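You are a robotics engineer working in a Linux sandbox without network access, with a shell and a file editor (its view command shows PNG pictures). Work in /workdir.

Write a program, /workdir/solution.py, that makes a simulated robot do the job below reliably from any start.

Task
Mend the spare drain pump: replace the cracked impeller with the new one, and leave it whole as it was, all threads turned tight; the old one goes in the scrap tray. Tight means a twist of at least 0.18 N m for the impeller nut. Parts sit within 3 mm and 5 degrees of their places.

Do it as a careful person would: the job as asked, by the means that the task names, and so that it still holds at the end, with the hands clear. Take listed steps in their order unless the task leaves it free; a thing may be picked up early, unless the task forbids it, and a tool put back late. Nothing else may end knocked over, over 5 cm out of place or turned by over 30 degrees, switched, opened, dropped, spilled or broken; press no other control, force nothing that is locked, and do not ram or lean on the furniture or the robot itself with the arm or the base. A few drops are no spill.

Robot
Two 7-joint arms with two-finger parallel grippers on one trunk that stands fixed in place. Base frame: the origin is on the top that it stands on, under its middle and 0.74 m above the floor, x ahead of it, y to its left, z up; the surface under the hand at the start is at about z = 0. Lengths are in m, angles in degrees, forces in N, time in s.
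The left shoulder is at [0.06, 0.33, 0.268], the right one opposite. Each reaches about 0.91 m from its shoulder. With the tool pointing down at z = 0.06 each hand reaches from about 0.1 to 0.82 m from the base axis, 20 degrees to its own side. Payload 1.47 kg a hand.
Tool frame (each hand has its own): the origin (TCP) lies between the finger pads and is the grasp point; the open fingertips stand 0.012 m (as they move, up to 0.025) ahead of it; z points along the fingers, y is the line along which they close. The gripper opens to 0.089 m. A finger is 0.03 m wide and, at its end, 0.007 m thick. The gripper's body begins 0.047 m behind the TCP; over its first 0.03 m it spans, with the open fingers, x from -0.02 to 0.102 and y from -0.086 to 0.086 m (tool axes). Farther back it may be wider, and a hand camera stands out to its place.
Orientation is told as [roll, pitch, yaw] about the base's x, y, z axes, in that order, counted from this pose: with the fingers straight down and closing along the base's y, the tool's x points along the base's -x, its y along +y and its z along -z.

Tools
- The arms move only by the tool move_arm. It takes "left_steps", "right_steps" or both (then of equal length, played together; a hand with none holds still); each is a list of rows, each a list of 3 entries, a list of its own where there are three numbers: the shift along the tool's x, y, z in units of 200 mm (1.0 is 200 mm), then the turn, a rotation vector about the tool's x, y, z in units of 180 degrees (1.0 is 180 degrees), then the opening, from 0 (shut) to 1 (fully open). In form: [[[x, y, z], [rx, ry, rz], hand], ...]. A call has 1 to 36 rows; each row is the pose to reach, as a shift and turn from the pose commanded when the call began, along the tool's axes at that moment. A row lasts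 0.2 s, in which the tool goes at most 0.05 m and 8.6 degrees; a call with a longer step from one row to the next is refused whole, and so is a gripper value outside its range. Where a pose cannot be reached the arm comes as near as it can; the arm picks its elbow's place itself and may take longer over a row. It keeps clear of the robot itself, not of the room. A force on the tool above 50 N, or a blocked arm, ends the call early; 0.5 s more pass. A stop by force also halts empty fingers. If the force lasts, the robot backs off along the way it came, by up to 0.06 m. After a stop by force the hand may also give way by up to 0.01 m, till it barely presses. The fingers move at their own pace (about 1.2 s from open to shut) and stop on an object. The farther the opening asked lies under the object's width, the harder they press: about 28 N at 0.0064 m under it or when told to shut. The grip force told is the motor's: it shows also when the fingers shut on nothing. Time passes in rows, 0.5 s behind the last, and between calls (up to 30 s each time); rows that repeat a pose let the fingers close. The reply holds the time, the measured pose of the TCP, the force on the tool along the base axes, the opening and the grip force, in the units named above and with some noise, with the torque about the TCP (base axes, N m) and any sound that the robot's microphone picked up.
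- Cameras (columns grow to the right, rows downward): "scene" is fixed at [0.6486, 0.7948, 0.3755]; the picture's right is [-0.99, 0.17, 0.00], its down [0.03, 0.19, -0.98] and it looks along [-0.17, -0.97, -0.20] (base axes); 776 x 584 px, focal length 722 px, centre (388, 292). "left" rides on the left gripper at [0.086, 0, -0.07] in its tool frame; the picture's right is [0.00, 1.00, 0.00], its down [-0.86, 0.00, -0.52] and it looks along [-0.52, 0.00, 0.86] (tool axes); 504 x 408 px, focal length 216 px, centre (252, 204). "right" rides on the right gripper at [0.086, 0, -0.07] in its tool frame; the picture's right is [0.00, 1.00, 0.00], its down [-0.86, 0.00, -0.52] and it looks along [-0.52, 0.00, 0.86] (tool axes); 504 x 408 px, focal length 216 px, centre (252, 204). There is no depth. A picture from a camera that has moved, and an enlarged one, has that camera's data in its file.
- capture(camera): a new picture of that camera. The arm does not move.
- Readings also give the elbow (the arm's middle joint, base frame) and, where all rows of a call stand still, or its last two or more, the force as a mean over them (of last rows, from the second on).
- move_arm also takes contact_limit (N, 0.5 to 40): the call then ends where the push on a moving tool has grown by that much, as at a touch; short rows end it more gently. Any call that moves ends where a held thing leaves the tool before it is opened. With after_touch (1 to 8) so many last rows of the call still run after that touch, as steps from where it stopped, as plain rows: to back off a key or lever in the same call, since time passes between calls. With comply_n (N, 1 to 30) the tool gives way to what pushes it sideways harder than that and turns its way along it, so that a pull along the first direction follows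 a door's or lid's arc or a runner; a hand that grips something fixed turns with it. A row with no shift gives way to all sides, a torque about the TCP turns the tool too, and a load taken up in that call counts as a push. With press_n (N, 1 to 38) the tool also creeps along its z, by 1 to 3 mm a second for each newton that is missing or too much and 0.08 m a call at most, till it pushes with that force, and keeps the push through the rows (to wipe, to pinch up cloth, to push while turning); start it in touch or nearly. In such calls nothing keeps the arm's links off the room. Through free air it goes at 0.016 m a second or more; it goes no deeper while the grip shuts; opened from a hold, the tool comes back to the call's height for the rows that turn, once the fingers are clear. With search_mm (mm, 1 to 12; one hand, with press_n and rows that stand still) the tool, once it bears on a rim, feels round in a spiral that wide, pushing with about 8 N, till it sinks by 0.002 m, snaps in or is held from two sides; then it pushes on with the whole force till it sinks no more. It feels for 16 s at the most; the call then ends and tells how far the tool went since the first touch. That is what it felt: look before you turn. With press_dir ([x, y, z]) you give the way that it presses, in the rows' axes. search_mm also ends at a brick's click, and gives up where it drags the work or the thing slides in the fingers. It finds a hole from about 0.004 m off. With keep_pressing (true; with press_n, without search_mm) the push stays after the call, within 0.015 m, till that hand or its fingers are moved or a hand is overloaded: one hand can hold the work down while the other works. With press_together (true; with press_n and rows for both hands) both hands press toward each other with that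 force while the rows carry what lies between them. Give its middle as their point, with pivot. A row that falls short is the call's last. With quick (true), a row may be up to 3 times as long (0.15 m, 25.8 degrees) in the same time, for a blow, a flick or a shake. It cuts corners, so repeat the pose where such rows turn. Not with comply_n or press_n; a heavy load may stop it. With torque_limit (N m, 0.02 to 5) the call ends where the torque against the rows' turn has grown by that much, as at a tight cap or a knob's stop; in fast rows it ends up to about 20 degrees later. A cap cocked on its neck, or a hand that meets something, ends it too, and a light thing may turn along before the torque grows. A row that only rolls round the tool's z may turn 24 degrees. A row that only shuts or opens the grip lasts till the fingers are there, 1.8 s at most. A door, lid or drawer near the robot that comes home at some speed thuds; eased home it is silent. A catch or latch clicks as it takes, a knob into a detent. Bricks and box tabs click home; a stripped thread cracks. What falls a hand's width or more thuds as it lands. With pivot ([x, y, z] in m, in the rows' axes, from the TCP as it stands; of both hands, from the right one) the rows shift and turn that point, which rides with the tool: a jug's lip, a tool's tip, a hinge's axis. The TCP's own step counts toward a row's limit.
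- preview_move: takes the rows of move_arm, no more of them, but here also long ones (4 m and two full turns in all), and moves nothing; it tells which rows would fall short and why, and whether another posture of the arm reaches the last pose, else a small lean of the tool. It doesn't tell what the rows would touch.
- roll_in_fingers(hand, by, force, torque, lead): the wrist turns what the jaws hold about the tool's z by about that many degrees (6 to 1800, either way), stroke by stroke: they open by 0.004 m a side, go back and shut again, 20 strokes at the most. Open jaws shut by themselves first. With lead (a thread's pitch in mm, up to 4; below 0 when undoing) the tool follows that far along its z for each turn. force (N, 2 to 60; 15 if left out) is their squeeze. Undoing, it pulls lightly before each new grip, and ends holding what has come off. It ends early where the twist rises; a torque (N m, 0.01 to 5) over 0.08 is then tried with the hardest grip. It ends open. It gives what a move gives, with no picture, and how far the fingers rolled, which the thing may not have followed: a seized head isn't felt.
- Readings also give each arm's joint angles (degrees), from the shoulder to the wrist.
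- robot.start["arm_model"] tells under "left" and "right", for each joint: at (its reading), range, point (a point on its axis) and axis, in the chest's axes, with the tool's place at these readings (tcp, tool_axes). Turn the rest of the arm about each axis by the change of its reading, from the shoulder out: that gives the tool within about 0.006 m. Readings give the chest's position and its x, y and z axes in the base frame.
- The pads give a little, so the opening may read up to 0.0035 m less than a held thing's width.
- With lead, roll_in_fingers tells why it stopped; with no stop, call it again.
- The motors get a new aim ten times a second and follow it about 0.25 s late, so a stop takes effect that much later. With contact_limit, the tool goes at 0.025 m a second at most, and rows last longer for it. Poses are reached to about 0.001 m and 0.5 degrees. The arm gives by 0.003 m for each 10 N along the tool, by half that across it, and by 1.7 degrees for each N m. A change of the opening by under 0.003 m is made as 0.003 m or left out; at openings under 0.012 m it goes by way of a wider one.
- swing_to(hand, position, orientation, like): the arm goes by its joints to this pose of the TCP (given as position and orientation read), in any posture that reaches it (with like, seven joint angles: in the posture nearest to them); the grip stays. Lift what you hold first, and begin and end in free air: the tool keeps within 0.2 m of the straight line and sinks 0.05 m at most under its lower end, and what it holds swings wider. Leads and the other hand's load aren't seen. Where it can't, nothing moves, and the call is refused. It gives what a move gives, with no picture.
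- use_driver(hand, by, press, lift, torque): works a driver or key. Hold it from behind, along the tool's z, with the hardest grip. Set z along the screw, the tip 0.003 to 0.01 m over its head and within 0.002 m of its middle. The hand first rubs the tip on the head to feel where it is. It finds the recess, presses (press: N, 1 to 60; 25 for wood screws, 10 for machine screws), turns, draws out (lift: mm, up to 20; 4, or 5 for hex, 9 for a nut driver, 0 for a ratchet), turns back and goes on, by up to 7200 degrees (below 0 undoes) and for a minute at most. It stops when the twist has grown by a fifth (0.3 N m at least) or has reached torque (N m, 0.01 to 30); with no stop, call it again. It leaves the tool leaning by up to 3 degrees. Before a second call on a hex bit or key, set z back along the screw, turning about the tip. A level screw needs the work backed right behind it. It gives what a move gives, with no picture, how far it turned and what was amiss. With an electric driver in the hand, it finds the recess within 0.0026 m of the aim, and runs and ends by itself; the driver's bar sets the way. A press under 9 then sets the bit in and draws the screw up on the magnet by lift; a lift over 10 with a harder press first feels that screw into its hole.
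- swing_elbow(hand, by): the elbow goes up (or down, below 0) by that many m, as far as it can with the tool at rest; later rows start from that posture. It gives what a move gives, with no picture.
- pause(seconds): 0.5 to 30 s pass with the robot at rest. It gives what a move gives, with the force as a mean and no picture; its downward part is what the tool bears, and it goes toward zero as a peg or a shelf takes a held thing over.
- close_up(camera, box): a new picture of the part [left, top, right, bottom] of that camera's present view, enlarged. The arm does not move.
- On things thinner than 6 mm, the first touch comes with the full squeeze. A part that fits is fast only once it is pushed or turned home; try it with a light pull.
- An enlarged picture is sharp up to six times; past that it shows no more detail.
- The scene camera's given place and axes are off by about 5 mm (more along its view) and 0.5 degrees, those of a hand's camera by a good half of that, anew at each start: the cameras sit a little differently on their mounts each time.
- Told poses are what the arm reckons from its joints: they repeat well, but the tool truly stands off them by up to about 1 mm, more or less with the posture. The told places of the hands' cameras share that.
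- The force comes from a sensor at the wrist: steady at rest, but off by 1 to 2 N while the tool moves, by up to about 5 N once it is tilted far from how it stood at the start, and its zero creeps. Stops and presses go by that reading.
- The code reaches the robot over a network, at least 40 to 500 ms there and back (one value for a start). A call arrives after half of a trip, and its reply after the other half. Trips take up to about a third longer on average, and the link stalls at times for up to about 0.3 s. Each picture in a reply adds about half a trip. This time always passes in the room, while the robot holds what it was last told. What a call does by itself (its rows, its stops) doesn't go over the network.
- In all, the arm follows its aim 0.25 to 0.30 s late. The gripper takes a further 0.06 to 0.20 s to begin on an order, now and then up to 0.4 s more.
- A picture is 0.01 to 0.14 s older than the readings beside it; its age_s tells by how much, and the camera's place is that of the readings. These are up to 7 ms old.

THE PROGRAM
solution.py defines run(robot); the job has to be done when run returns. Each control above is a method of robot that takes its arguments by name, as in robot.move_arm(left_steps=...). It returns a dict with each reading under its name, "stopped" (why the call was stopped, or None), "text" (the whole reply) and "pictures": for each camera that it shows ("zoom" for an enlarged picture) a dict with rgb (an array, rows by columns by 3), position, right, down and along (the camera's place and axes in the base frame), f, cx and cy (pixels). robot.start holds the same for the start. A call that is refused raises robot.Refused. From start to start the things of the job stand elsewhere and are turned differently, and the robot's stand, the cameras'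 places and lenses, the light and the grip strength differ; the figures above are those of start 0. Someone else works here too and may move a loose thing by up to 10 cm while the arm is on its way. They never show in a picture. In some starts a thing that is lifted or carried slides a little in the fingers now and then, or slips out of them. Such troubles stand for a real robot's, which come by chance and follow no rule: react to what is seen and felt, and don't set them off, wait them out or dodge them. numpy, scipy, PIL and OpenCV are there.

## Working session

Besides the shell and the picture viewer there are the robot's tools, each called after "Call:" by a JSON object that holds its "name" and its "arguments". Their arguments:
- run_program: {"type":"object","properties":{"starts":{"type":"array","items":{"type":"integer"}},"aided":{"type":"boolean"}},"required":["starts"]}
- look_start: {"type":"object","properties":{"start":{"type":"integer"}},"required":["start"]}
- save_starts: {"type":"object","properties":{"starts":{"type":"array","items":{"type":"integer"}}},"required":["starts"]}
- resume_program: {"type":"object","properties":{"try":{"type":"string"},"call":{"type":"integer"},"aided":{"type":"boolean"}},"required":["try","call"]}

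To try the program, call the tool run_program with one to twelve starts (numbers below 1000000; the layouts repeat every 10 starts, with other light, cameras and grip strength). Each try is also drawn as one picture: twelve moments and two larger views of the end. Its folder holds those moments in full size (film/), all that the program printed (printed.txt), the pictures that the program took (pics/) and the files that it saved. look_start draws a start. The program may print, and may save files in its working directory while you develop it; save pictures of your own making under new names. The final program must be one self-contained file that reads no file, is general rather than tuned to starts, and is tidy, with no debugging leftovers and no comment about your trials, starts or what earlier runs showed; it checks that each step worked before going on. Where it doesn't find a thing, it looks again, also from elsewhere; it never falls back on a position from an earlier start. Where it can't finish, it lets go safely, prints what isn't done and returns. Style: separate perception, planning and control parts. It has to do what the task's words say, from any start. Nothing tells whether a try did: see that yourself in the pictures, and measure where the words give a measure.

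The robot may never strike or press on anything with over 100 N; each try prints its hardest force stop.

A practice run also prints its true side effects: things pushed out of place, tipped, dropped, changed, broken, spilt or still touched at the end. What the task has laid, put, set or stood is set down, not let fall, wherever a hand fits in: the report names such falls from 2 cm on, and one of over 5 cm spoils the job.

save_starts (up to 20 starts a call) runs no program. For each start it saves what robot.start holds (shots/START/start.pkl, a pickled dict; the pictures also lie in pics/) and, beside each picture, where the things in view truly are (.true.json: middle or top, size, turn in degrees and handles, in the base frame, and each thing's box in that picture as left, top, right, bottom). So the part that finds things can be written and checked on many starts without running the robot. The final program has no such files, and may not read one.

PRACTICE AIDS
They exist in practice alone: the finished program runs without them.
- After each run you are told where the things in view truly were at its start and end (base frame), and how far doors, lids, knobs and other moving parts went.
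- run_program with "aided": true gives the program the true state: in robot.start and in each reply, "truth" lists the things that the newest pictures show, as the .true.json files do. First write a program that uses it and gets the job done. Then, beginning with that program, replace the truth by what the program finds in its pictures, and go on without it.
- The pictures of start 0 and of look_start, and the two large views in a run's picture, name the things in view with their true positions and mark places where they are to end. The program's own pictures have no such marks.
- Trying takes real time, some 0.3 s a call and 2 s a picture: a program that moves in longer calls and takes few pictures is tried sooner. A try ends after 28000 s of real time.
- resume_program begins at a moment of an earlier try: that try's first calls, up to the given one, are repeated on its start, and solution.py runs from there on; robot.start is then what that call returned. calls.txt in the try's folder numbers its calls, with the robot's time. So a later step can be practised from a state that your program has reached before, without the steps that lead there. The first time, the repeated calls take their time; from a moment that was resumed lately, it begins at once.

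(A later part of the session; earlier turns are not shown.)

View /workdir/runs/002_start1/pics/001_zoom.png

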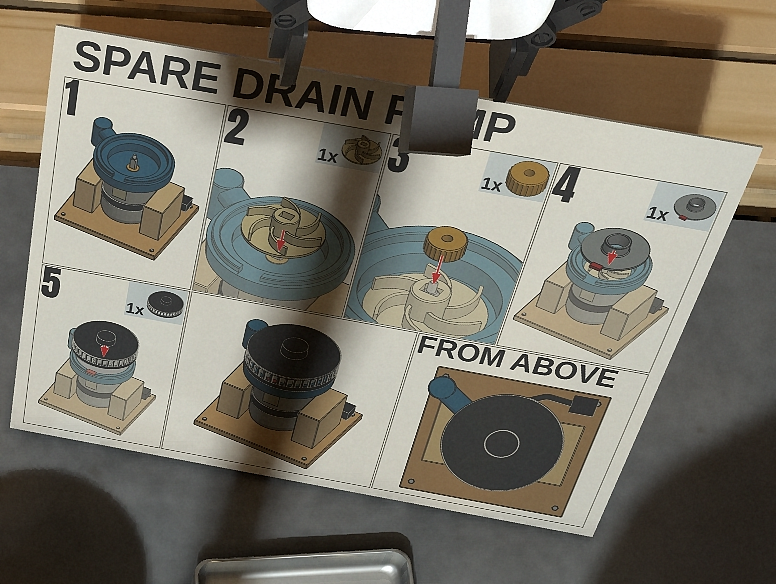

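View /workdir/runs/002_start1/pics/002_zoom.png

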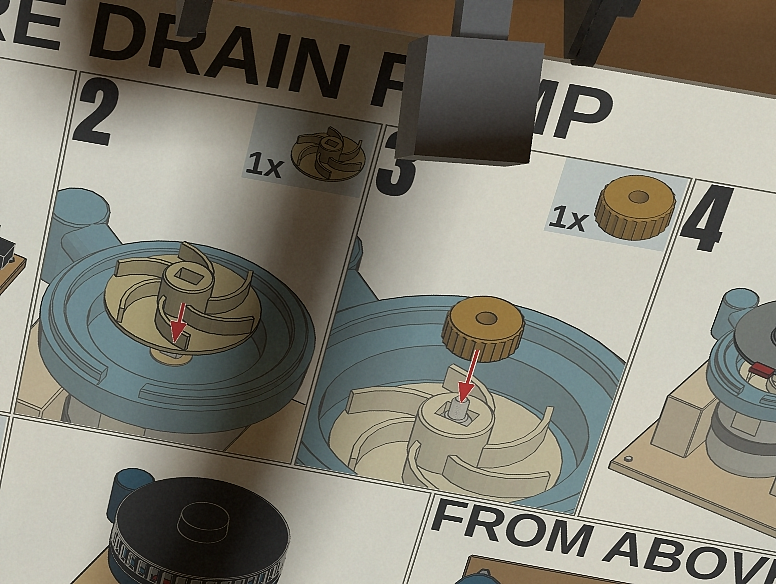

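View /workdir/runs/002_start1/pics/004_zoom.png

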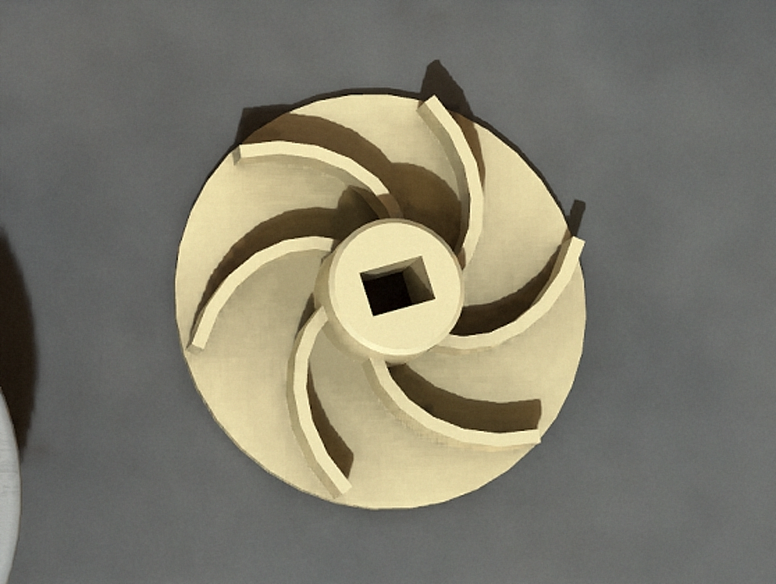

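View /workdir/runs/002_start1/film.png

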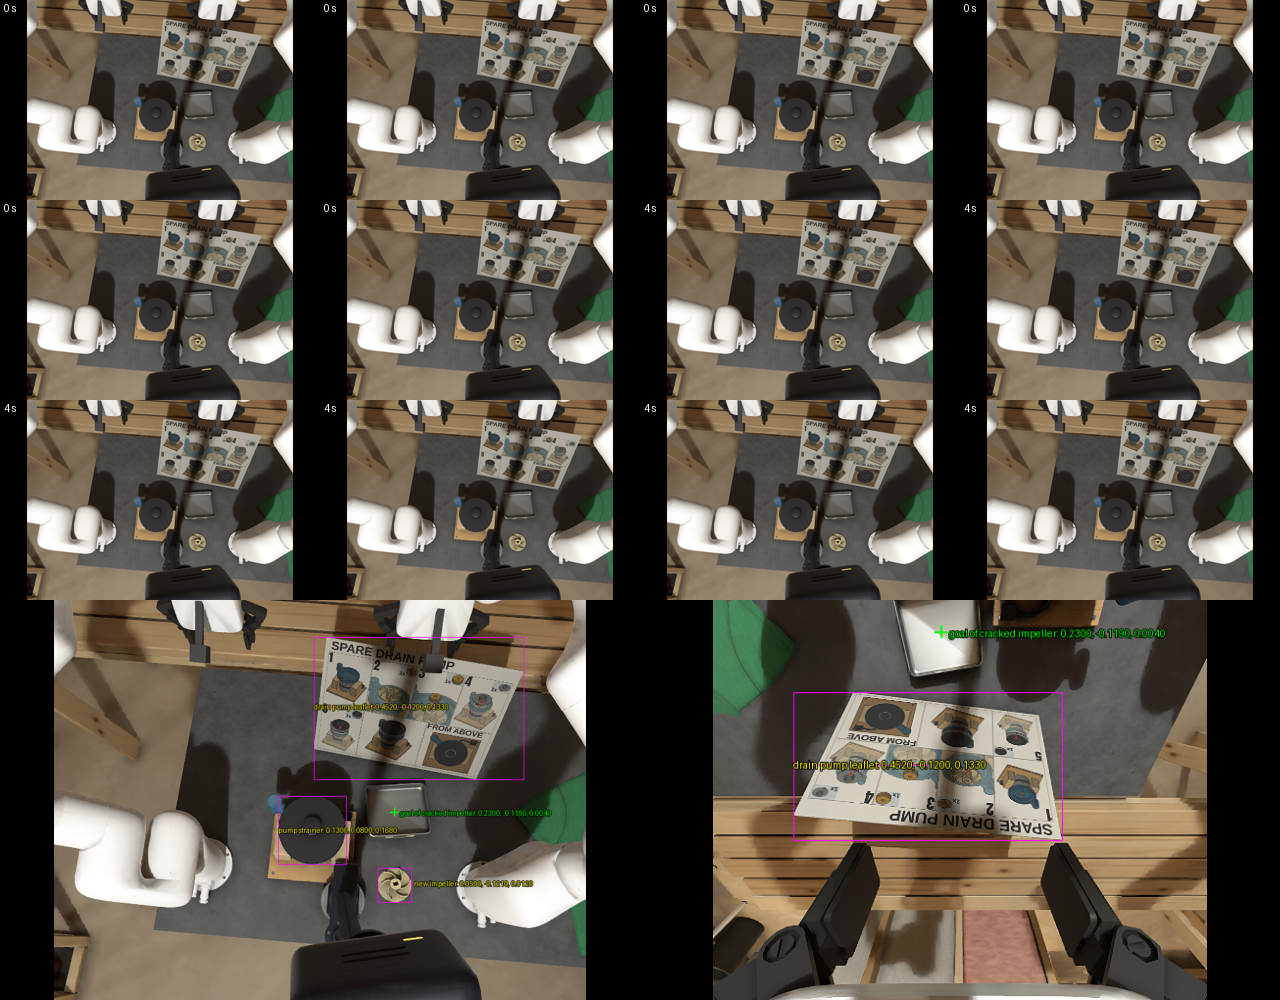

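```bash
cd /workdir; cat > solution.py <<'E'
import numpy as np
def run(robot):
    robot.close_up(camera='scene', box=[390,80,470,160])
    robot.close_up(camera='scene', box=[575,115,675,200])
    robot.close_up(camera='scene', box=[380,160,530,240])
    r=robot.preview_move(left_steps=[[[0.5,0,0],[0,0,0],1],[[1.28,-0.875,0],[0,0,0],1],[[1.28,-0.875,1.2],[0,0,0],1]])
    print(r)
    r=robot.preview_move(left_steps=[[[0,0,0],[0,0,0.5],1],[[1.28,-0.875,0],[0,0,0.5],1],[[1.28,-0.875,1.2],[0,0,0.5],1]])
    print(r)
    r=robot.preview_move(left_steps=[[[0,0,0],[0,0,-0.5],1],[[1.28,-0.875,0],[0,0,-0.5],1],[[1.28,-0.875,1.2],[0,0,-0.5],1]])
    print(r)
    r=robot.move_arm(left_steps=[[[0.1,0,0],[0,0,0],1]])
    print({k:v for k,v in r.items() if k!='pictures'}, r['pictures'].keys())
E
```

```text
(no output)
```

Call:
{"name": "run_program", "arguments": {"starts": [1]}}

```text
start 1: the program ran to its end; ended at 5 s after 7 calls; force stops 0; side effects: none; picture: runs/003_start1/film.png
truly, at the start (base frame, m): new impeller middle [0.05, -0.121, 0.012], turned -70.0 degrees; pump strainer middle [0.13, 0.08, 0.168], turned -90.0 degrees; scrap tray inside top [0.23, -0.119, 0.004], turned -82.0 degrees; drain pump leaflet middle [0.452, -0.12, 0.133], turned -97.0 degrees
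truly, at the end (base frame, m): new impeller middle [0.05, -0.121, 0.012], turned -70.0 degrees; pump strainer middle [0.13, 0.08, 0.168], turned -90.0 degrees; scrap tray inside top [0.23, -0.119, 0.004], turned -82.0 degrees; drain pump leaflet middle [0.452, -0.12, 0.133], turned -97.0 degrees
{'stopped': None, 'text': 'every row is in reach', 'every row is in reach': '', 'pictures': {}}
{'stopped': None, 'text': 'every row is in reach', 'every row is in reach': '', 'pictures': {}}
{'stopped': None, 'text': 'every row is in reach', 'every row is in reach': '', 'pictures': {}}
{'stopped': None, 'text': "time_s: 4.3\nleft_position: [0.3671, 0.2552, 0.4383]\nleft_orientation: [0.1, -0.1, 0.1]\nleft_wrist_force: [-0.2, 0.4, 0.1]\nleft_ft_torque: [-0.07, -0.02, 0.0]\nleft_opening: 0.0887\nleft_finger_force: 0.0\nleft_joint angles: [85.9, -43.4, -38.7, 105.4, -27.1, 108.9, -133.6]\nleft_elbow: [0.0799, 0.5039, 0.509]\nright_position: [0.3829, -0.0818, 0.4611]\nright_orientation: [0.0, 0.0, 0.1]\nright_wrist_force: [0.0, -0.1, 0.2]\nright_ft_torque: [0.01, -0.01, 0.0]\nright_opening: 0.0887\nright_finger_force: 0.1\nright_joint angles: [33.9, -8.2, 3.1, 87.0, 0.5, 101.2, -142.9]\nright_elbow: [0.0671, -0.3218, 0.566]\nleft joints allow a turn about the tool's z of: [90.0, -350.0]\nchest position: [-0.0001, 0.0, 0.2679]\nchest axes: [[1.0, 0.0, 0.0], [0.0, 1.0, 0.0], [0.0, 0.0, 1.0]]", 'time_s': 4.3, 'left_position': [0.3671, 0.2552, 0.4383], 'left_orientation': [0.1, -0.1, 0.1], 'left_wrist_force': [-0.2, 0.4, 0.1], 'left_ft_torque': [-0.07, -0.02, 0.0], 'left_opening': 0.0887, 'left_finger_force': 0.0, 'left_joint angles': [85.9, -43.4, -38.7, 105.4, -27.1, 108.9, -133.6], 'left_elbow': [0.0799, 0.5039, 0.509], 'right_position': [0.3829, -0.0818, 0.4611], 'right_orientation':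 [0.0, 0.0, 0.1], 'right_wrist_force': [0.0, -0.1, 0.2], 'right_ft_torque': [0.01, -0.01, 0.0], 'right_opening': 0.0887, 'right_finger_force': 0.1, 'right_joint angles': [33.9, -8.2, 3.1, 87.0, 0.5, 101.2, -142.9], 'right_elbow': [0.0671, -0.3218, 0.566], "left joints allow a turn about the tool's z of": [90.0, -350.0], 'chest position': [-0.0001, 0.0, 0.2679], 'chest axes': [[1.0, 0.0, 0.0], [0.0, 1.0, 0.0], [0.0, 0.0, 1.0]]} dict_keys([])
```

```bash
cd /workdir; cat > sheet.py <<'E'
import sys
from PIL import Image, ImageDraw
def sheet(files,out,cols=3,scale=1.0):
    ims=[Image.open(f).convert('RGB') for f in files]
    w=int(max(i.width for i in ims)*scale);h=int(max(i.height for i in ims)*scale)
    rows=(len(ims)+cols-1)//cols
    S=Image.new('RGB',(w*cols,h*rows))
    for k,(i,f) in enumerate(zip(ims,files)):
        i=i.resize((int(i.width*scale),int(i.height*scale)),Image.LANCZOS)
        ImageDraw.Draw(i).text((3,3),'/'.join(f.split('/')[-3:]).replace('pics/',''),fill=(255,255,0))
        S.paste(i,((k%cols)*w,(k//cols)*h))
    S.save(out)
if __name__=='__main__':
    sheet(sys.argv[4:],sys.argv[1],int(sys.argv[2]),float(sys.argv[3]))
E
d=$(ls -d runs/* | tail -1); ls $d/pics; python3 sheet.py pics/s.png 3 0.85 $d/pics/00[123]_zoom.png
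```

```text
000_left.json
000_left.png
000_right.json
000_right.png
000_scene.json
000_scene.png
001_zoom.json
001_zoom.png
002_zoom.json
002_zoom.png
003_zoom.json
003_zoom.png
```

View /workdir/pics/s.png

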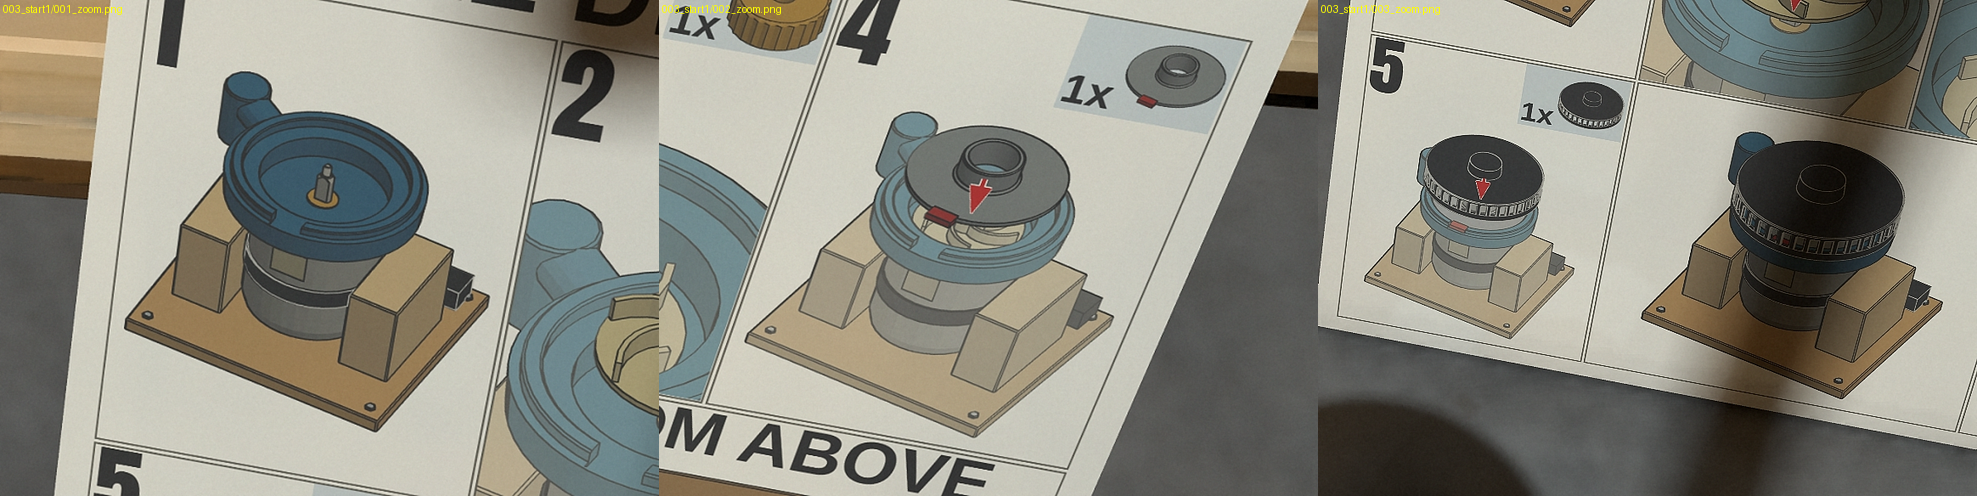

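```bash
cd /workdir; cat > solution.py <<'E'
import numpy as np
from scipy.spatial.transform import Rotation as Rot
R0=np.diag([-1.,1,-1])
def rot(o): return Rot.from_euler('xyz',o,degrees=True).as_matrix()@R0
def row(p0,Ra,p,Rb,g=1):
    return [list(map(float,Ra.T@(np.array(p)-p0)/0.2)), list(map(float,Rot.from_matrix(Ra.T@Rb).as_rotvec()/np.pi)), g]
def run(robot):
    s=robot.start
    T={t['name']:t for t in s['truth']}
    for name,z in (('new impeller',0.025),('pump strainer',0.15),('scrap tray inside',0.03)):
        c=np.array(T[name].get('centre',T[name].get('top')))
        for h in ('left','right'):
            p0=np.array(s[h+'_position']);Ra=rot(s[h+'_orientation'])
            for yaw in range(-135,181,45):
                Rb=rot([0,0,yaw-0.5*(yaw==180)])
                rows=[row(p0,Ra,p0,Rb),row(p0,Ra,[c[0],c[1],0.3],Rb),row(p0,Ra,[c[0],c[1],z],Rb)]
                r=robot.preview_move(**{h+'_steps':rows})
                print(name,h,yaw,r['text'].replace('\n',' | '))
E
```

```text
(no output)
```

Call:
{"name": "run_program", "arguments": {"starts": [3], "aided": true}}

```text
start 3: the program ran to its end; ended at 5 s after 48 calls; force stops 0; side effects: none; picture: runs/004_start3/film.png
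truly, at the start (base frame, m): new impeller middle [0.046, -0.228, 0.012], turned 91.0 degrees; pump strainer middle [0.13, 0.08, 0.168], turned -90.0 degrees; scrap tray inside top [0.201, -0.1, 0.004], turned -89.0 degrees; drain pump leaflet middle [0.438, -0.05, 0.133], turned -101.0 degrees; scrap tray middle [0.201, -0.1, 0.014], turned -89.0 degrees
truly, at the end (base frame, m): new impeller middle [0.046, -0.228, 0.012], turned 91.0 degrees; pump strainer middle [0.13, 0.08, 0.168], turned -90.0 degrees; scrap tray inside top [0.201, -0.1, 0.004], turned -89.0 degrees; drain pump leaflet middle [0.438, -0.05, 0.133], turned -101.0 degrees; scrap tray middle [0.201, -0.1, 0.014], turned -89.0 degrees
: row 1, 2 (row 1: the arm would meet the robot's body; short by 0.0 m and 30.0 degrees; another posture of the arm reaches the last pose)
pump strainer left -90 every row is in reach
pump strainer left -45 every row is in reach
pump strainer left 0 every row is in reach
pump strainer left 45 every row is in reach
pump strainer left 90 every row is in reach
pump strainer left 135 every row is in reach
pump strainer left 180 every row is in reach
pump strainer right -135 every row is in reach
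pump strainer right -90 every row is in reach
pump strainer right -45 every row is in reach
pump strainer right 0 every row is in reach
pump strainer right 45 every row is in reach
pump strainer right 90 every row is in reach
pump strainer right 135 right hand would fall short: row 1, 2, 3 (row 1: the arm would meet the robot's body; short by 0.0 m and 32.0 degrees; another posture of the arm reaches the last pose)
pump strainer right 180 right hand would fall short: row 1, 2, 3 (row 1: joint 1, 7 at its end (1 is at the shoulder); short by 0.0 m and 77.0 degrees; another posture of the arm reaches the last pose)
scrap tray inside left -135 left hand would fall short: row 1, 2, 3 (row 1: the arm would meet the robot's body; short by 0.0 m and 30.0 degrees; another posture of the arm reaches the last pose)
scrap tray inside left -90 left hand would fall short: row 3 (row 3: joint 1 at its end (1 is at the shoulder); short by 0.041 m and 0.0 degrees; another posture of the arm reaches the last pose)
scrap tray inside left -45 every row is in reach
scrap tray inside left 0 every row is in reach
scrap tray inside left 45 every row is in reach
scrap tray inside left 90 every row is in reach
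scrap tray inside left 135 every row is in reach
scrap tray inside left 180 every row is in reach
scrap tray inside right -135 every row is in reach
scrap tray inside right -90 every row is in reach
scrap tray inside right -45 every row is in reach
scrap tray inside right 0 every row is in reach
scrap tray inside right 45 every row is in reach
scrap tray inside right 90 every row is in reach
scrap tray inside right 135 right hand would fall short: row 1, 2, 3 (row 1: the arm would meet the robot's body; short by 0.0 m and 32.0 degrees; another posture of the arm reaches the last pose)
scrap tray inside right 180 right hand would fall short: row 1, 2, 3 (row 1: joint 1, 7 at its end (1 is at the shoulder); short by 0.0 m and 77.0 degrees; another posture of the arm reaches the last pose)
```

```bash
cd /workdir; head -17 runs/004_start3/printed.txt
```

```text
new impeller left -135 left hand would fall short: row 1, 2, 3 (row 1: the arm would meet the robot's body; short by 0.0 m and 30.0 degrees; no clear posture reaches the last pose from here)
new impeller left -90 left hand would fall short: row 2, 3 (row 2: joint 1, 7 at its end (1 is at the shoulder); short by 0.109 m and 0.0 degrees; no clear posture reaches the last pose from here; it does with the tool turned by [-15.0, 0.0, 0.0] degrees about the base axes)
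new impeller left -45 left hand would fall short: row 2, 3 (row 2: the arm would meet the other arm; short by 0.041 m and 0.0 degrees; no clear posture reaches the last pose from here)
new impeller left 0 left hand would fall short: row 2, 3 (row 2: the arm would meet the other arm; short by 0.033 m and 0.0 degrees; no clear posture reaches the last pose from here)
new impeller left 45 left hand would fall short: row 2, 3 (row 2: the arm would meet the other arm; short by 0.059 m and 0.0 degrees; no clear posture reaches the last pose from here)
new impeller left 90 left hand would fall short: row 2, 3 (row 2: the arm would meet the other arm; short by 0.03 m and 0.0 degrees; no clear posture reaches the last pose from here)
new impeller left 135 left hand would fall short: row 2, 3 (row 2: the arm would meet the other arm; short by 0.041 m and 0.0 degrees; no clear posture reaches the last pose from here)
new impeller left 180 left hand would fall short: row 2, 3 (row 2: the arm would meet the other arm; short by 0.033 m and 0.0 degrees; no clear posture reaches the last pose from here)
new impeller right -135 right hand would fall short: row 2, 3 (row 2: the arm would meet the robot's body; short by 0.016 m and 0.0 degrees; no clear posture reaches the last pose from here)
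new impeller right -90 right hand would fall short: row 3 (row 3: the arm would meet the robot's body; short by 0.206 m and 0.0 degrees; no clear posture reaches the last pose from here; it does with the tool turned by [-21.0, -21.0, 0.0] degrees about the base axes)
new impeller right -45 right hand would fall short: row 3 (row 3: the arm would meet the robot's body; short by 0.216 m and 0.0 degrees; no clear posture reaches the last pose from here)
new impeller right 0 right hand would fall short: row 2, 3 (row 2: the arm would meet the robot's body; short by 0.034 m and 0.0 degrees; no clear posture reaches the last pose from here)
new impeller right 45 right hand would fall short: row 2, 3 (row 2: the arm would meet the robot's body; short by 0.023 m and 0.0 degrees; no clear posture reaches the last pose from here)
new impeller right 90 right hand would fall short: row 3 (row 3: the arm would meet the robot's body; short by 0.233 m and 0.0 degrees; no clear posture reaches the last pose from here)
new impeller right 135 right hand would fall short: row 1, 2, 3 (row 1: the arm would meet the robot's body; short by 0.0 m and 32.0 degrees; no clear posture reaches the last pose from here)
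new impeller right 180 right hand would fall short: row 1, 2, 3 (row 1: joint 1, 7 at its end (1 is at the shoulder); short by 0.0 m and 77.0 degrees; no clear posture reaches the last pose from here)
pump strainer left -135 left hand would fall short: row 1, 2 (row 1: the arm would meet the robot's body; short by 0.0 m and 30.0 degrees; another posture of the arm reaches the last pose)
```

Call:
{"name": "look_start", "arguments": {"start": 15}}

```text
time_s: 0.0
left_position: [0.3586, 0.1575, 0.3878]
left_orientation: [-0.1, 0.2, 0.1]
left_wrist_force: [0.0, 0.1, -0.1]
left_ft_torque: [-0.02, 0.0, 0.0]
left_opening: 0.0889
left_finger_force: 0.0
left_joint angles: [50.4, -25.5, -15.0, 114.1, -6.2, 90.7, -143.2]
left_elbow: [0.0189, 0.4012, 0.554]
right_position: [0.3636, -0.1457, 0.4616]
right_orientation: [0.0, 0.0, 0.0]
right_wrist_force: [0.1, -0.3, 0.1]
right_ft_torque: [0.04, 0.01, 0.0]
right_opening: 0.0889
right_finger_force: 0.1
right_joint angles: [64.9, -20.4, -24.2, 96.1, -8.4, 102.5, -139.8]
right_elbow: [0.055, -0.3911, 0.5591]
chest position: [-0.0001, 0.0001, 0.2682]
chest axes: [[1.0, 0.0004, 0.0], [-0.0004, 1.0, 0.0], [0.0, 0.0, 1.0]]
pictures: runs/005_start15/pics/000_scene.png, runs/005_start15/pics/000_right.png, runs/005_start15/pics/000_left.png
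```

```bash
cd /workdir; python3 sheet.py pics/s.png 3 0.8 shots/{6,7,8,10,18,14}/pics/000_scene.png
```

```text
(no output)
```

View /workdir/pics/s.png

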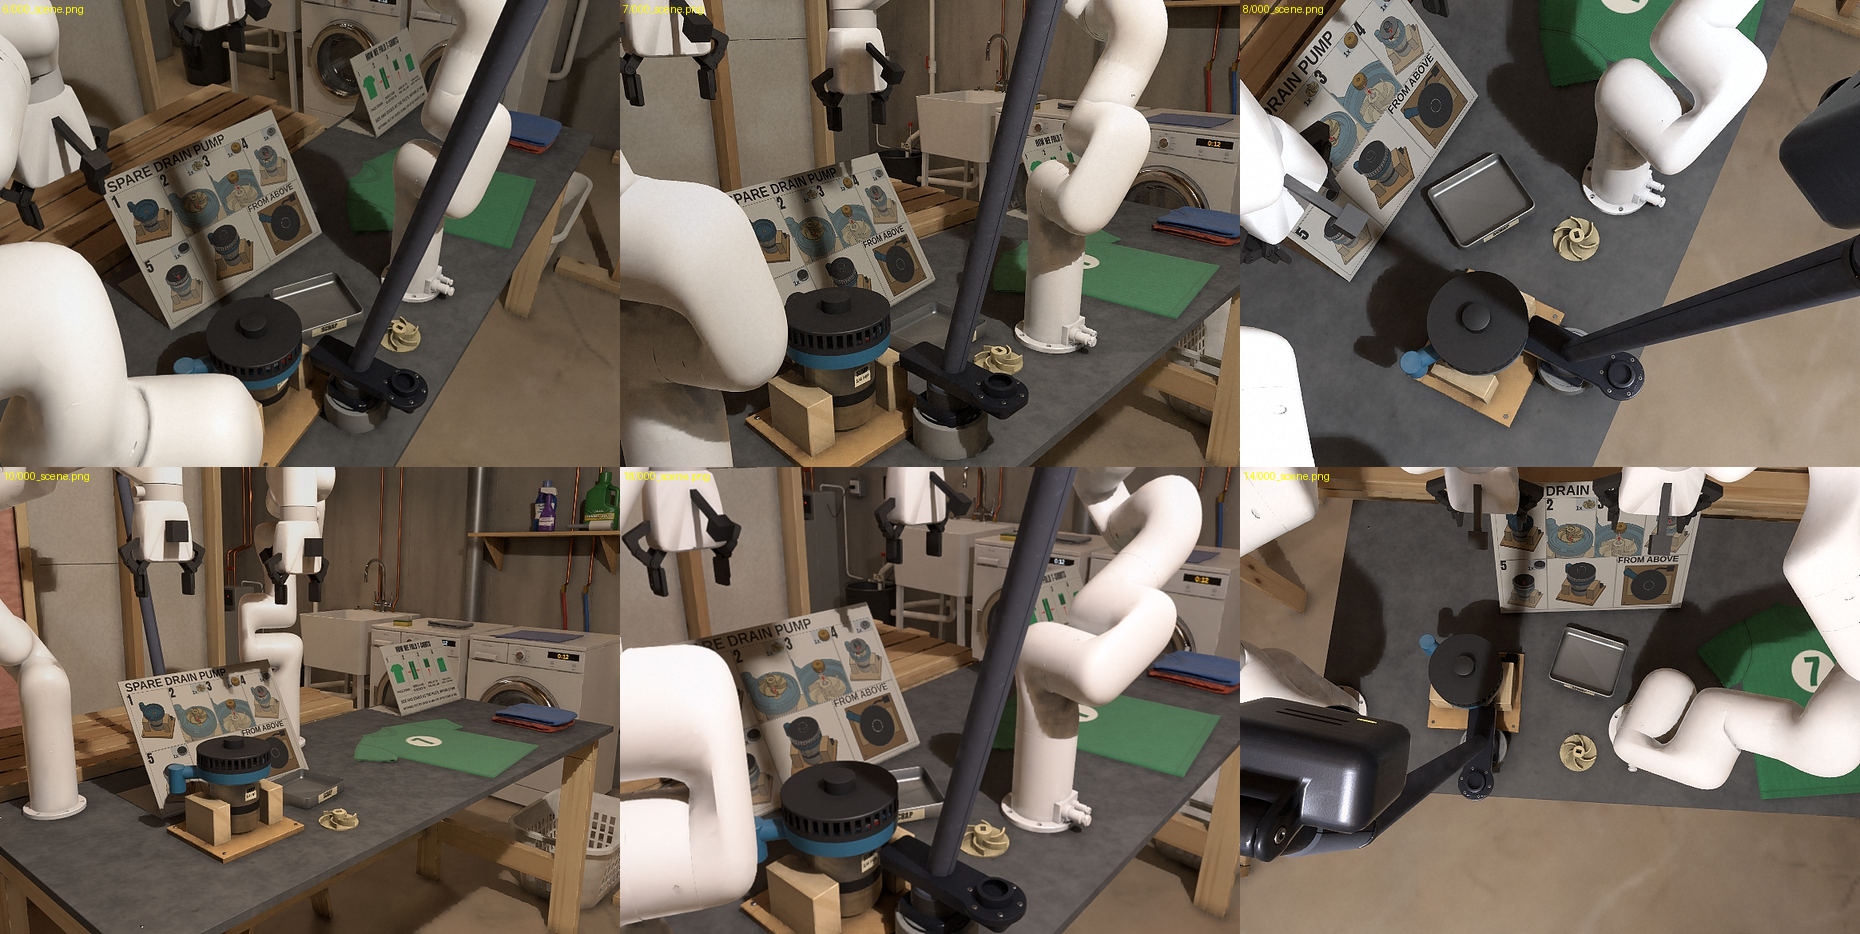

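```bash
cd /workdir; cat > kin0.py <<'E'
import pickle, numpy as np
from scipy.spatial.transform import Rotation as Rot
np.set_printoptions(precision=4,suppress=True,linewidth=150)
d=pickle.load(open('shots/3/start.pkl','rb'))
for h in ('left','right'):
    m=d['arm_model'][h]
    P=np.array(m['point'])+d['chest position'];A=np.array(m['axis']);at=np.array(m['at'])
    T=np.eye(4);Ts=[]
    for i in range(7):
        R=Rot.from_rotvec(A[i]/np.linalg.norm(A[i])*np.radians(0-at[i])).as_matrix()
        print(h,i+1,T[:3,:3]@P[i]+T[:3,3],T[:3,:3]@A[i])
        S=np.eye(4);S[:3,:3]=R;S[:3,3]=P[i]-R@P[i];T=T@S
    print(T[:3,:3]@(np.array(m['tcp'])+d['chest position'])+T[:3,3]); print(T[:3,:3]@np.array(m['tool_axes']).T)
E
python3 kin0.py
```

```text
left 1 [0.06   0.3301 0.2678] [ 0.  0. -1.]
left 2 [0.06   0.3301 0.2678] [0.     1.0001 0.    ]
left 3 [0.06   0.3301 0.5608] [ 0.  0. -1.]
left 4 [0.1125 0.3301 0.5609] [ 0.0001  1.     -0.    ]
left 5 [0.0351 0.3301 0.9034] [-0.0001 -0.0001 -1.    ]
left 6 [0.0351 0.3301 0.9034] [ 0.0001  1.     -0.0001]
left 7 [-0.0409  0.3301  1.0004] [-0.0001 -0.0001 -1.    ]
[-0.0409  0.3301  1.1502]
[[-1.     -0.0001  0.0001]
 [ 0.0001 -1.      0.0001]
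 [ 0.0001  0.0001  1.    ]]
right 1 [ 0.06   -0.3299  0.2678] [0. 0. 1.]
right 2 [ 0.06   -0.3299  0.2678] [0.0001 1.     0.    ]
right 3 [ 0.06   -0.33    0.5609] [-0.  0.  1.]
right 4 [ 0.1125 -0.3299  0.5609] [0. 1. 0.]
right 5 [ 0.035  -0.3299  0.9033] [-0. -0.  1.]
right 6 [ 0.035  -0.3299  0.9033] [-0.0001  1.     -0.    ]
right 7 [-0.041  -0.3299  1.0003] [-0.  0.  1.]
[-0.041  -0.33    1.1501]
[[-1.      0.0001 -0.    ]
 [-0.0001 -1.      0.    ]
 [-0.      0.      1.    ]]
```

```bash
cd /workdir; cat > lib0.py <<'E'
import numpy as np, pickle
from scipy.spatial.transform import Rotation as Rot
np.set_printoptions(precision=4,suppress=True,linewidth=150)
R0=np.diag([-1.,1,-1])
def rot(o): return Rot.from_euler('xyz',o,degrees=True).as_matrix()@R0
def down(yaw): return rot([0,0,yaw])
def row(p0,Ra,p,Rb,g=1):
    return [list(map(float,Ra.T@(np.array(p)-p0)/0.2)), list(map(float,Rot.from_matrix(Ra.T@Rb).as_rotvec()/np.pi)), float(g)]
class Bot:
    def __init__(s,robot):
        s.robot=robot; s.r=dict(robot.start); s.g={'left':1.,'right':1.}
    def upd(s,r,h,tag=''):
        s.r.update(r)
        extra=[l for l in r['text'].split('\n') if not l.startswith(('left_','right_','chest','time_s'))]
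        print(tag,'t',r.get('time_s'),r[h+'_position'],r[h+'_orientation'],'F',r[h+'_wrist_force'],'T',r[h+'_ft_torque'],'o',r[h+'_opening'],r[h+'_finger_force'],'q',r[h+'_joint angles'],r['stopped'],extra)
        return r
    def pose(s,h): return np.array(s.r[h+'_position']),rot(s.r[h+'_orientation'])
    def move(s,h,p=None,R=None,g=None,step=0.03,turn=8,hold=0,tag='move',**kw):
        p0,Ra=s.pose(h)
        p=p0 if p is None else np.array(p,float); R=Ra if R is None else R
        if g is not None: s.g[h]=g
        rv=Rot.from_matrix(Ra.T@R).as_rotvec()
        n=int(max(1,np.ceil(np.linalg.norm(p-p0)/step),np.ceil(np.degrees(np.linalg.norm(rv))/turn)))
        rows=[row(p0,Ra,p0+(p-p0)*k/n,Ra@Rot.from_rotvec(rv*k/n).as_matrix(),s.g[h]) for k in range(1,n+1)]
        rows+=[rows[-1]]*hold
        assert len(rows)<=36
        return s.upd(s.robot.move_arm(**{h+'_steps':rows},**kw),h,tag)
    def by(s,h,d,**kw): return s.move(h,s.pose(h)[0]+d,**kw)
    def grip(s,h,g): return s.move(h,g=g,hold=3,tag='grip')
    def shot(s,cam,pt=None,rad=0.05):
        if pt is None: return s.robot.capture(camera=cam)['pictures'][cam]
        c=s.camera(cam); d=np.array(pt)-c['position']; z=d@c['along']
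        u=c['cx']+c['f']*(d@c['right'])/z; v=c['cy']+c['f']*(d@c['down'])/z; w=c['f']*rad/z
        W,H=2*c['cx'],2*c['cy']
        return s.robot.close_up(camera=cam,box=[int(max(0,u-w*W/H)),int(max(0,v-w)),int(min(W,u+w*W/H)),int(min(H,v+w))])['pictures']['zoom']
    def camera(s,cam):
        if cam=='scene':
            if not hasattr(s,'sc'): s.sc=s.robot.start['pictures'].get('scene') or s.shot('scene')
            return s.sc
        p,R=s.pose(cam)
        return dict(position=p+R@[0.086,0,-0.07],right=R@[0,1,0],down=R@[-0.857,0,-0.516],along=R@[-0.516,0,0.857],f=216.2,cx=252,cy=204)
E
cat > exp.py <<'E'
def run(robot):
    b=Bot(robot);h='left'
    c=np.array([0.13,0.08,0])
    b.move(h,[0.3,0.15,0.4],down(90))
    b.move(h,c+[0,0,0.28],down(135))
    b.shot(h); b.shot(h,c+[0,0,0.175],0.09)
    b.move(h,c+[0,0,0.22],g=0.6)
    b.shot(h)
    b.move(h,c+[0,0,0.196],contact_limit=5)
    b.grip(h,0)
    b.shot(h)
    b.by(h,[0,0,0.004],contact_limit=30,hold=2)
    b.by(h,[0,0,0.004],contact_limit=30,hold=2)
    b.by(h,[0,0,0.01],contact_limit=30,hold=2)
    b.shot('scene',c+[0,0,0.175],0.12)
E
cat lib0.py exp.py > solution.py
```

```text
(no output)
```

Call:
{"name": "run_program", "arguments": {"starts": [5], "aided": true}}

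```text
start 5: the program ran to its end; ended at 15 s after 13 calls; force stops 0; side effects: pm strainer is still touched; picture: runs/006_start5/film.png
truly, at the start (base frame, m): new impeller middle [0.0, -0.17, 0.012], turned 152.0 degrees; inlet plate middle [0.126, 0.08, 0.155], turned -90.0 degrees; pump strainer middle [0.13, 0.08, 0.168], turned -90.0 degrees; scrap tray inside top [0.191, -0.151, 0.004], turned -102.0 degrees; drain pump leaflet middle [0.424, -0.006, 0.133], turned -83.0 degrees
truly, at the end (base frame, m): new impeller middle [0.0, -0.17, 0.012], turned 152.0 degrees; inlet plate middle [0.126, 0.08, 0.155], turned -90.0 degrees; pump strainer middle [0.13, 0.081, 0.184], turned -90.0 degrees; scrap tray inside top [0.191, -0.151, 0.004], turned -102.0 degrees; scrap tray middle [0.191, -0.151, 0.014], turned -102.0 degrees; drain pump leaflet middle [0.424, -0.006, 0.133], turned -83.0 degrees
move t 3.0 [0.3003, 0.1504, 0.3998] [0.1, -0.2, 90.1] F [0.3, 0.2, 0.0] T [-0.03, 0.04, 0.0] o 0.0887 0.1 q [33.6, -32.0, 2.1, 117.7, 1.0, 94.5, -54.5] None ["left joints allow a turn about the tool's z of: [210.0, -310.0]"]
move t 5.4 [0.1298, 0.0801, 0.2799] [0.1, 0.2, 134.8] F [0.0, 0.1, 0.0] T [-0.02, -0.01, 0.0] o 0.0887 0.0 q [31.4, -53.2, 29.2, 143.9, 23.1, 85.6, 3.0] None ["left joints allow a turn about the tool's z of: [270.0, -220.0]"]
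move t 6.7 [0.1298, 0.0796, 0.2206] [0.0, 0.1, 134.9] F [0.1, -0.1, 0.1] T [0.0, 0.0, 0.0] o 0.0527 0.0 q [32.9, -52.9, 33.3, 152.8, 26.7, 76.5, 2.8] None ["left joints allow a turn about the tool's z of: [270.0, -220.0]"]
move t 8.7 [0.1301, 0.0802, 0.1973] [0.0, 0.1, 134.9] F [0.2, 0.2, 0.8] T [0.0, 0.02, 0.01] o 0.0527 0.4 q [33.6, -52.2, 35.1, 156.2, 28.4, 72.5, 2.6] stopped in row 1 (left hand): the force on the tool changed by as much as was asked; the commanded pose now lies on the row's line, as far along as the tool got ["left joints allow a turn about the tool's z of: [270.0, -220.0]", "stopped in row 1 (left hand): the force on the tool changed by as much as was asked; the commanded pose now lies on the row's line, as far along as the tool got"]
grip t 10.8 [0.1307, 0.0794, 0.1992] [0.1, 0.0, 134.9] F [-0.4, 2.2, 4.8] T [0.02, 0.03, 0.01] o 0.0397 27.3 q [33.5, -52.0, 35.0, 155.8, 28.3, 72.7, 2.6] None ["left joints allow a turn about the tool's z of: [270.0, -220.0]"]
move t 12.1 [0.1307, 0.0794, 0.1992] [0.1, 0.1, 134.9] F [0.8, -2.4, -4.2] T [-0.06, -0.04, -0.01] o 0.0397 26.8 q [33.5, -52.0, 35.0, 155.8, 28.3, 72.7, 2.6] None ["left joints allow a turn about the tool's z of: [270.0, -220.0]"]
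move t 13.4 [0.1307, 0.0794, 0.1992] [0.1, 0.1, 134.9] F [2.2, -7.0, -13.5] T [-0.18, -0.09, -0.02] o 0.0397 26.4 q [33.5, -52.0, 34.9, 155.8, 28.3, 72.7, 2.6] None ["left joints allow a turn about the tool's z of: [270.0, -220.0]"]
move t 14.8 [0.1303, 0.0801, 0.2151] [0.1, 0.1, 134.9] F [-0.1, 0.0, -1.3] T [-0.01, -0.02, 0.0] o 0.0397 26.9 q [33.3, -52.7, 33.4, 153.7, 27.0, 75.5, 2.8] None ["left joints allow a turn about the tool's z of: [270.0, -220.0]", 'heard: pop']
```

```bash
cd /workdir; d=$(ls -d runs/* | tail -1); ls $d/pics/*.png; python3 sheet.py pics/s.png 3 0.9 $(ls $d/pics/*.png | grep -v 000_)
```

```text
runs/006_start5/pics/000_left.png
runs/006_start5/pics/000_right.png
runs/006_start5/pics/000_scene.png
runs/006_start5/pics/004_left.png
runs/006_start5/pics/005_zoom.png
runs/006_start5/pics/007_left.png
runs/006_start5/pics/011_left.png
runs/006_start5/pics/015_zoom.png
```

View /workdir/pics/s.png

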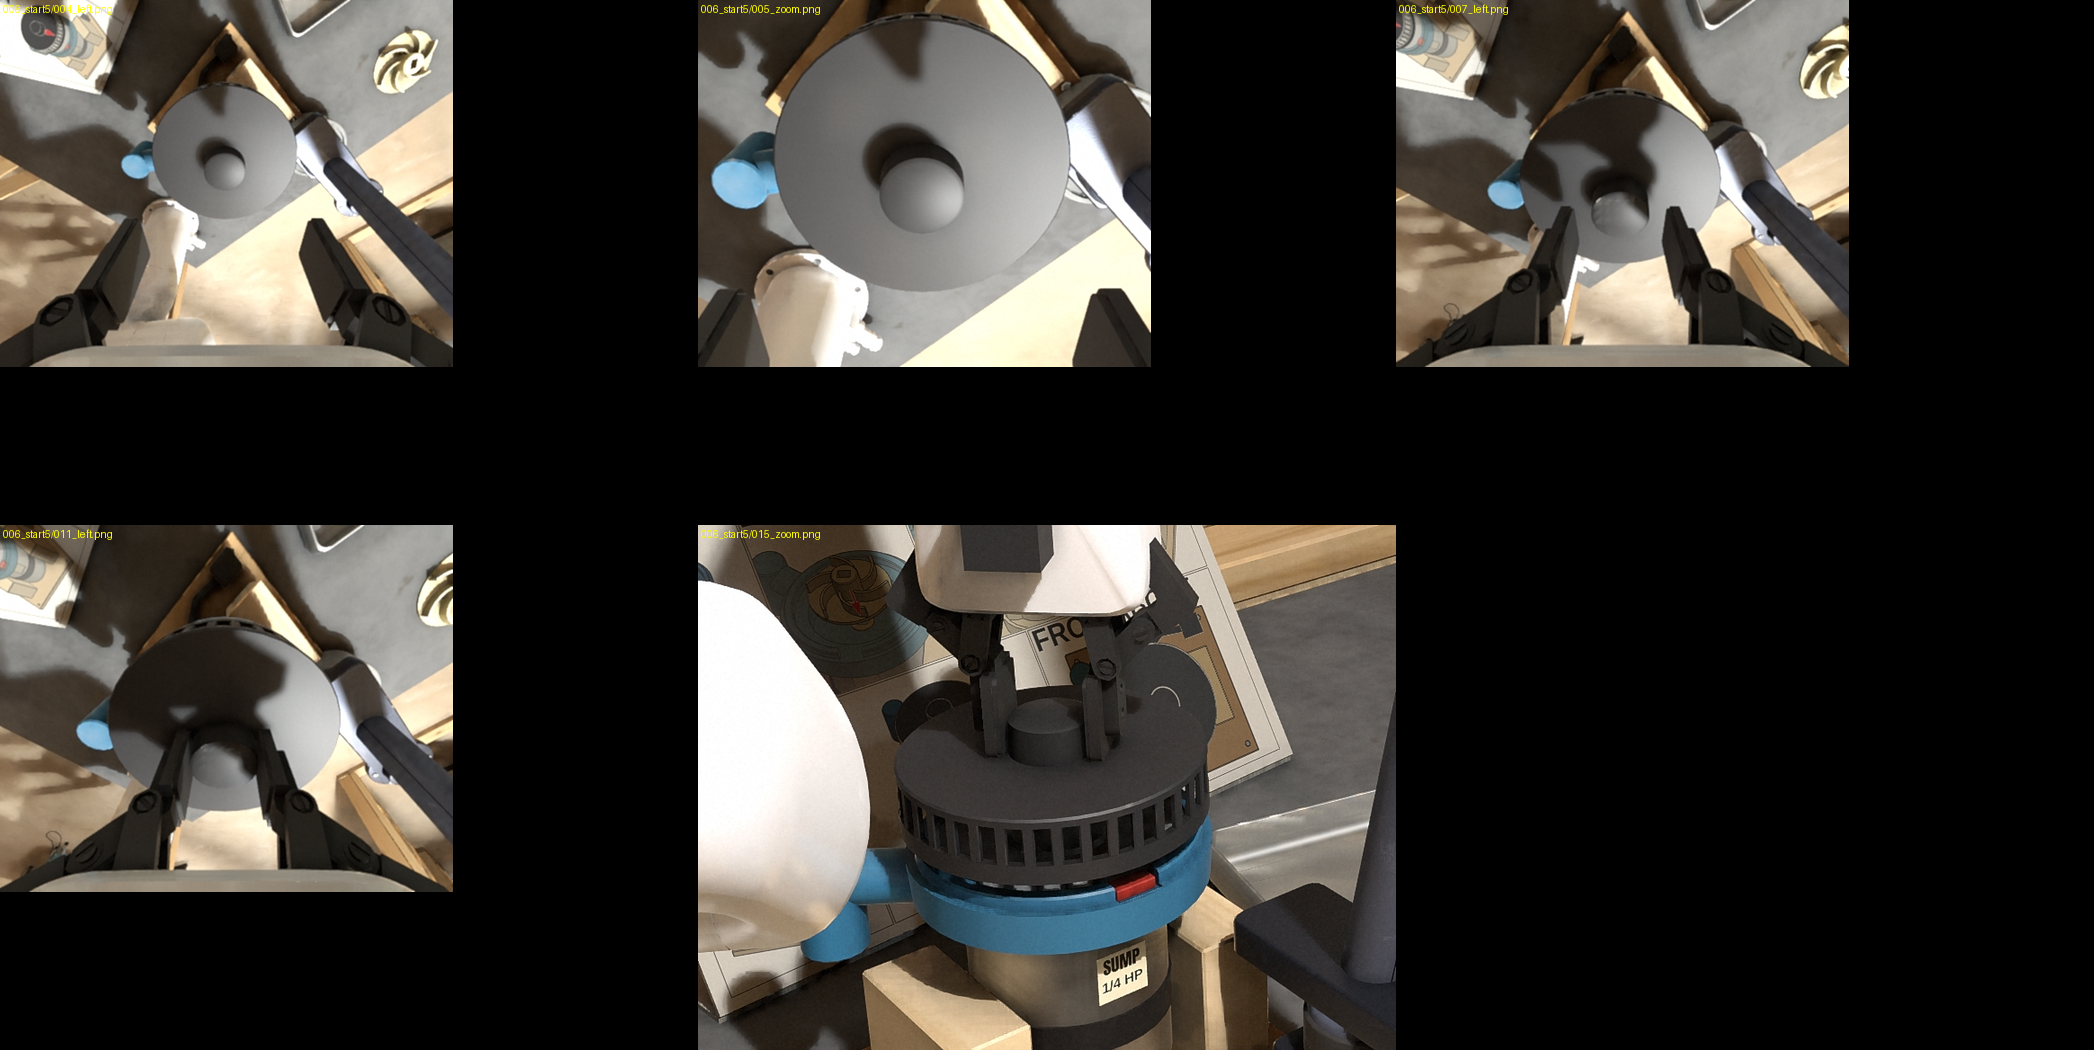

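```bash
cd /workdir; cat > util.py <<'E'
import pickle, json, numpy as np, cv2
from PIL import Image
np.set_printoptions(precision=4,suppress=True,linewidth=150)
def start(s): return pickle.load(open(f'/workdir/shots/{s}/start.pkl','rb'))
def load(path):
    c=json.load(open(path.replace('.png','.json')))
    c={k:np.array(v) if isinstance(v,list) else v for k,v in c.items()}
    c['rgb']=np.array(Image.open(path).convert('RGB')); return c
def back(c,u,v,z):
    d=c['along']+c['right']*(u-c['cx'])/c['f']+c['down']*(v-c['cy'])/c['f']
    return c['position']+d*(z-c['position'][2])/d[2]
def proj(c,P):
    d=np.asarray(P)-c['position']; z=d@c['along']
    return np.stack([c['cx']+c['f']*(d@c['right'])/z,c['cy']+c['f']*(d@c['down'])/z],-1)
def ortho(c,z,x0,x1,y0,y1,res):
    X,Y=np.meshgrid(np.arange(x1,x0,-res),np.arange(y1,y0,-res),indexing='ij')
    uv=proj(c,np.stack([X,Y,np.full_like(X,z)],-1)).astype(np.float32)-0.5
    return cv2.remap(c['rgb'],uv[...,0],uv[...,1],cv2.INTER_LINEAR)
def truth(s):
    th={}
    for c in ['scene','left','right']:
        for t in json.load(open(f'/workdir/shots/{s}/pics/000_{c}.true.json'))['things']: th[t['name']]=t
    return th
E
python3 -c "
from util import *
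c=start(1)['pictures']['scene']
print(back(c,146,482,0),back(c,214,100,0),back(c,770,535,0),back(c,700,130,0))
print('board',[back(c,u,v,0.012) for u,v in [(312,406),(322,305),(440,310)]])
c=start(0)['pictures']['left']
print(back(c,45,220,0),back(c,480,220,0))
c=start(0)['pictures']['right']
print(back(c,158,240,0),back(c,92,5,0))
"
cat > exp.py <<'E'
def run(robot):
    b=Bot(robot);h='left';b.g[h]=0
    c=np.array([0.13,0.08,0])
    b.by(h,[0,0,0.04])
    b.move(h,[0.28,0.31,0.255])
    b.move(h,[0.28,0.31,0.07])
    b.move(h,[0.28,0.31,0.045],contact_limit=5)
    b.grip(h,0.8)
    b.move(h,[0.28,0.31,0.26])
    b.shot(h)
    b.move(h,c+[0,0,0.24],down(180))
    b.shot(h); b.shot(h,c+[0,0,0.15],0.075)
    b.shot('scene',c+[0,0,0.15],0.07)
    b.move(h,c+[0,0,0.186],g=0.8)
    b.shot(h)
    r=b.shot('scene',c+[0,0,0.15],0.07)
E
cat lib0.py exp.py > solution.py
```

```text
[-0.0931  0.4271  0.    ] [0.6036 0.4257 0.    ] [-0.0976 -0.5508  0.    ] [ 0.609  -0.4859  0.    ]
board [array([0.0444, 0.1766, 0.012 ]), array([0.2149, 0.1784, 0.012 ]), array([ 0.2213, -0.0213,  0.012 ])]
[ 0.6448 -0.4727  0.    ] [0.6479 0.7891 0.    ]
[ 0.6469 -0.4806  0.    ] [ 0.1462 -0.4762  0.    ]
```

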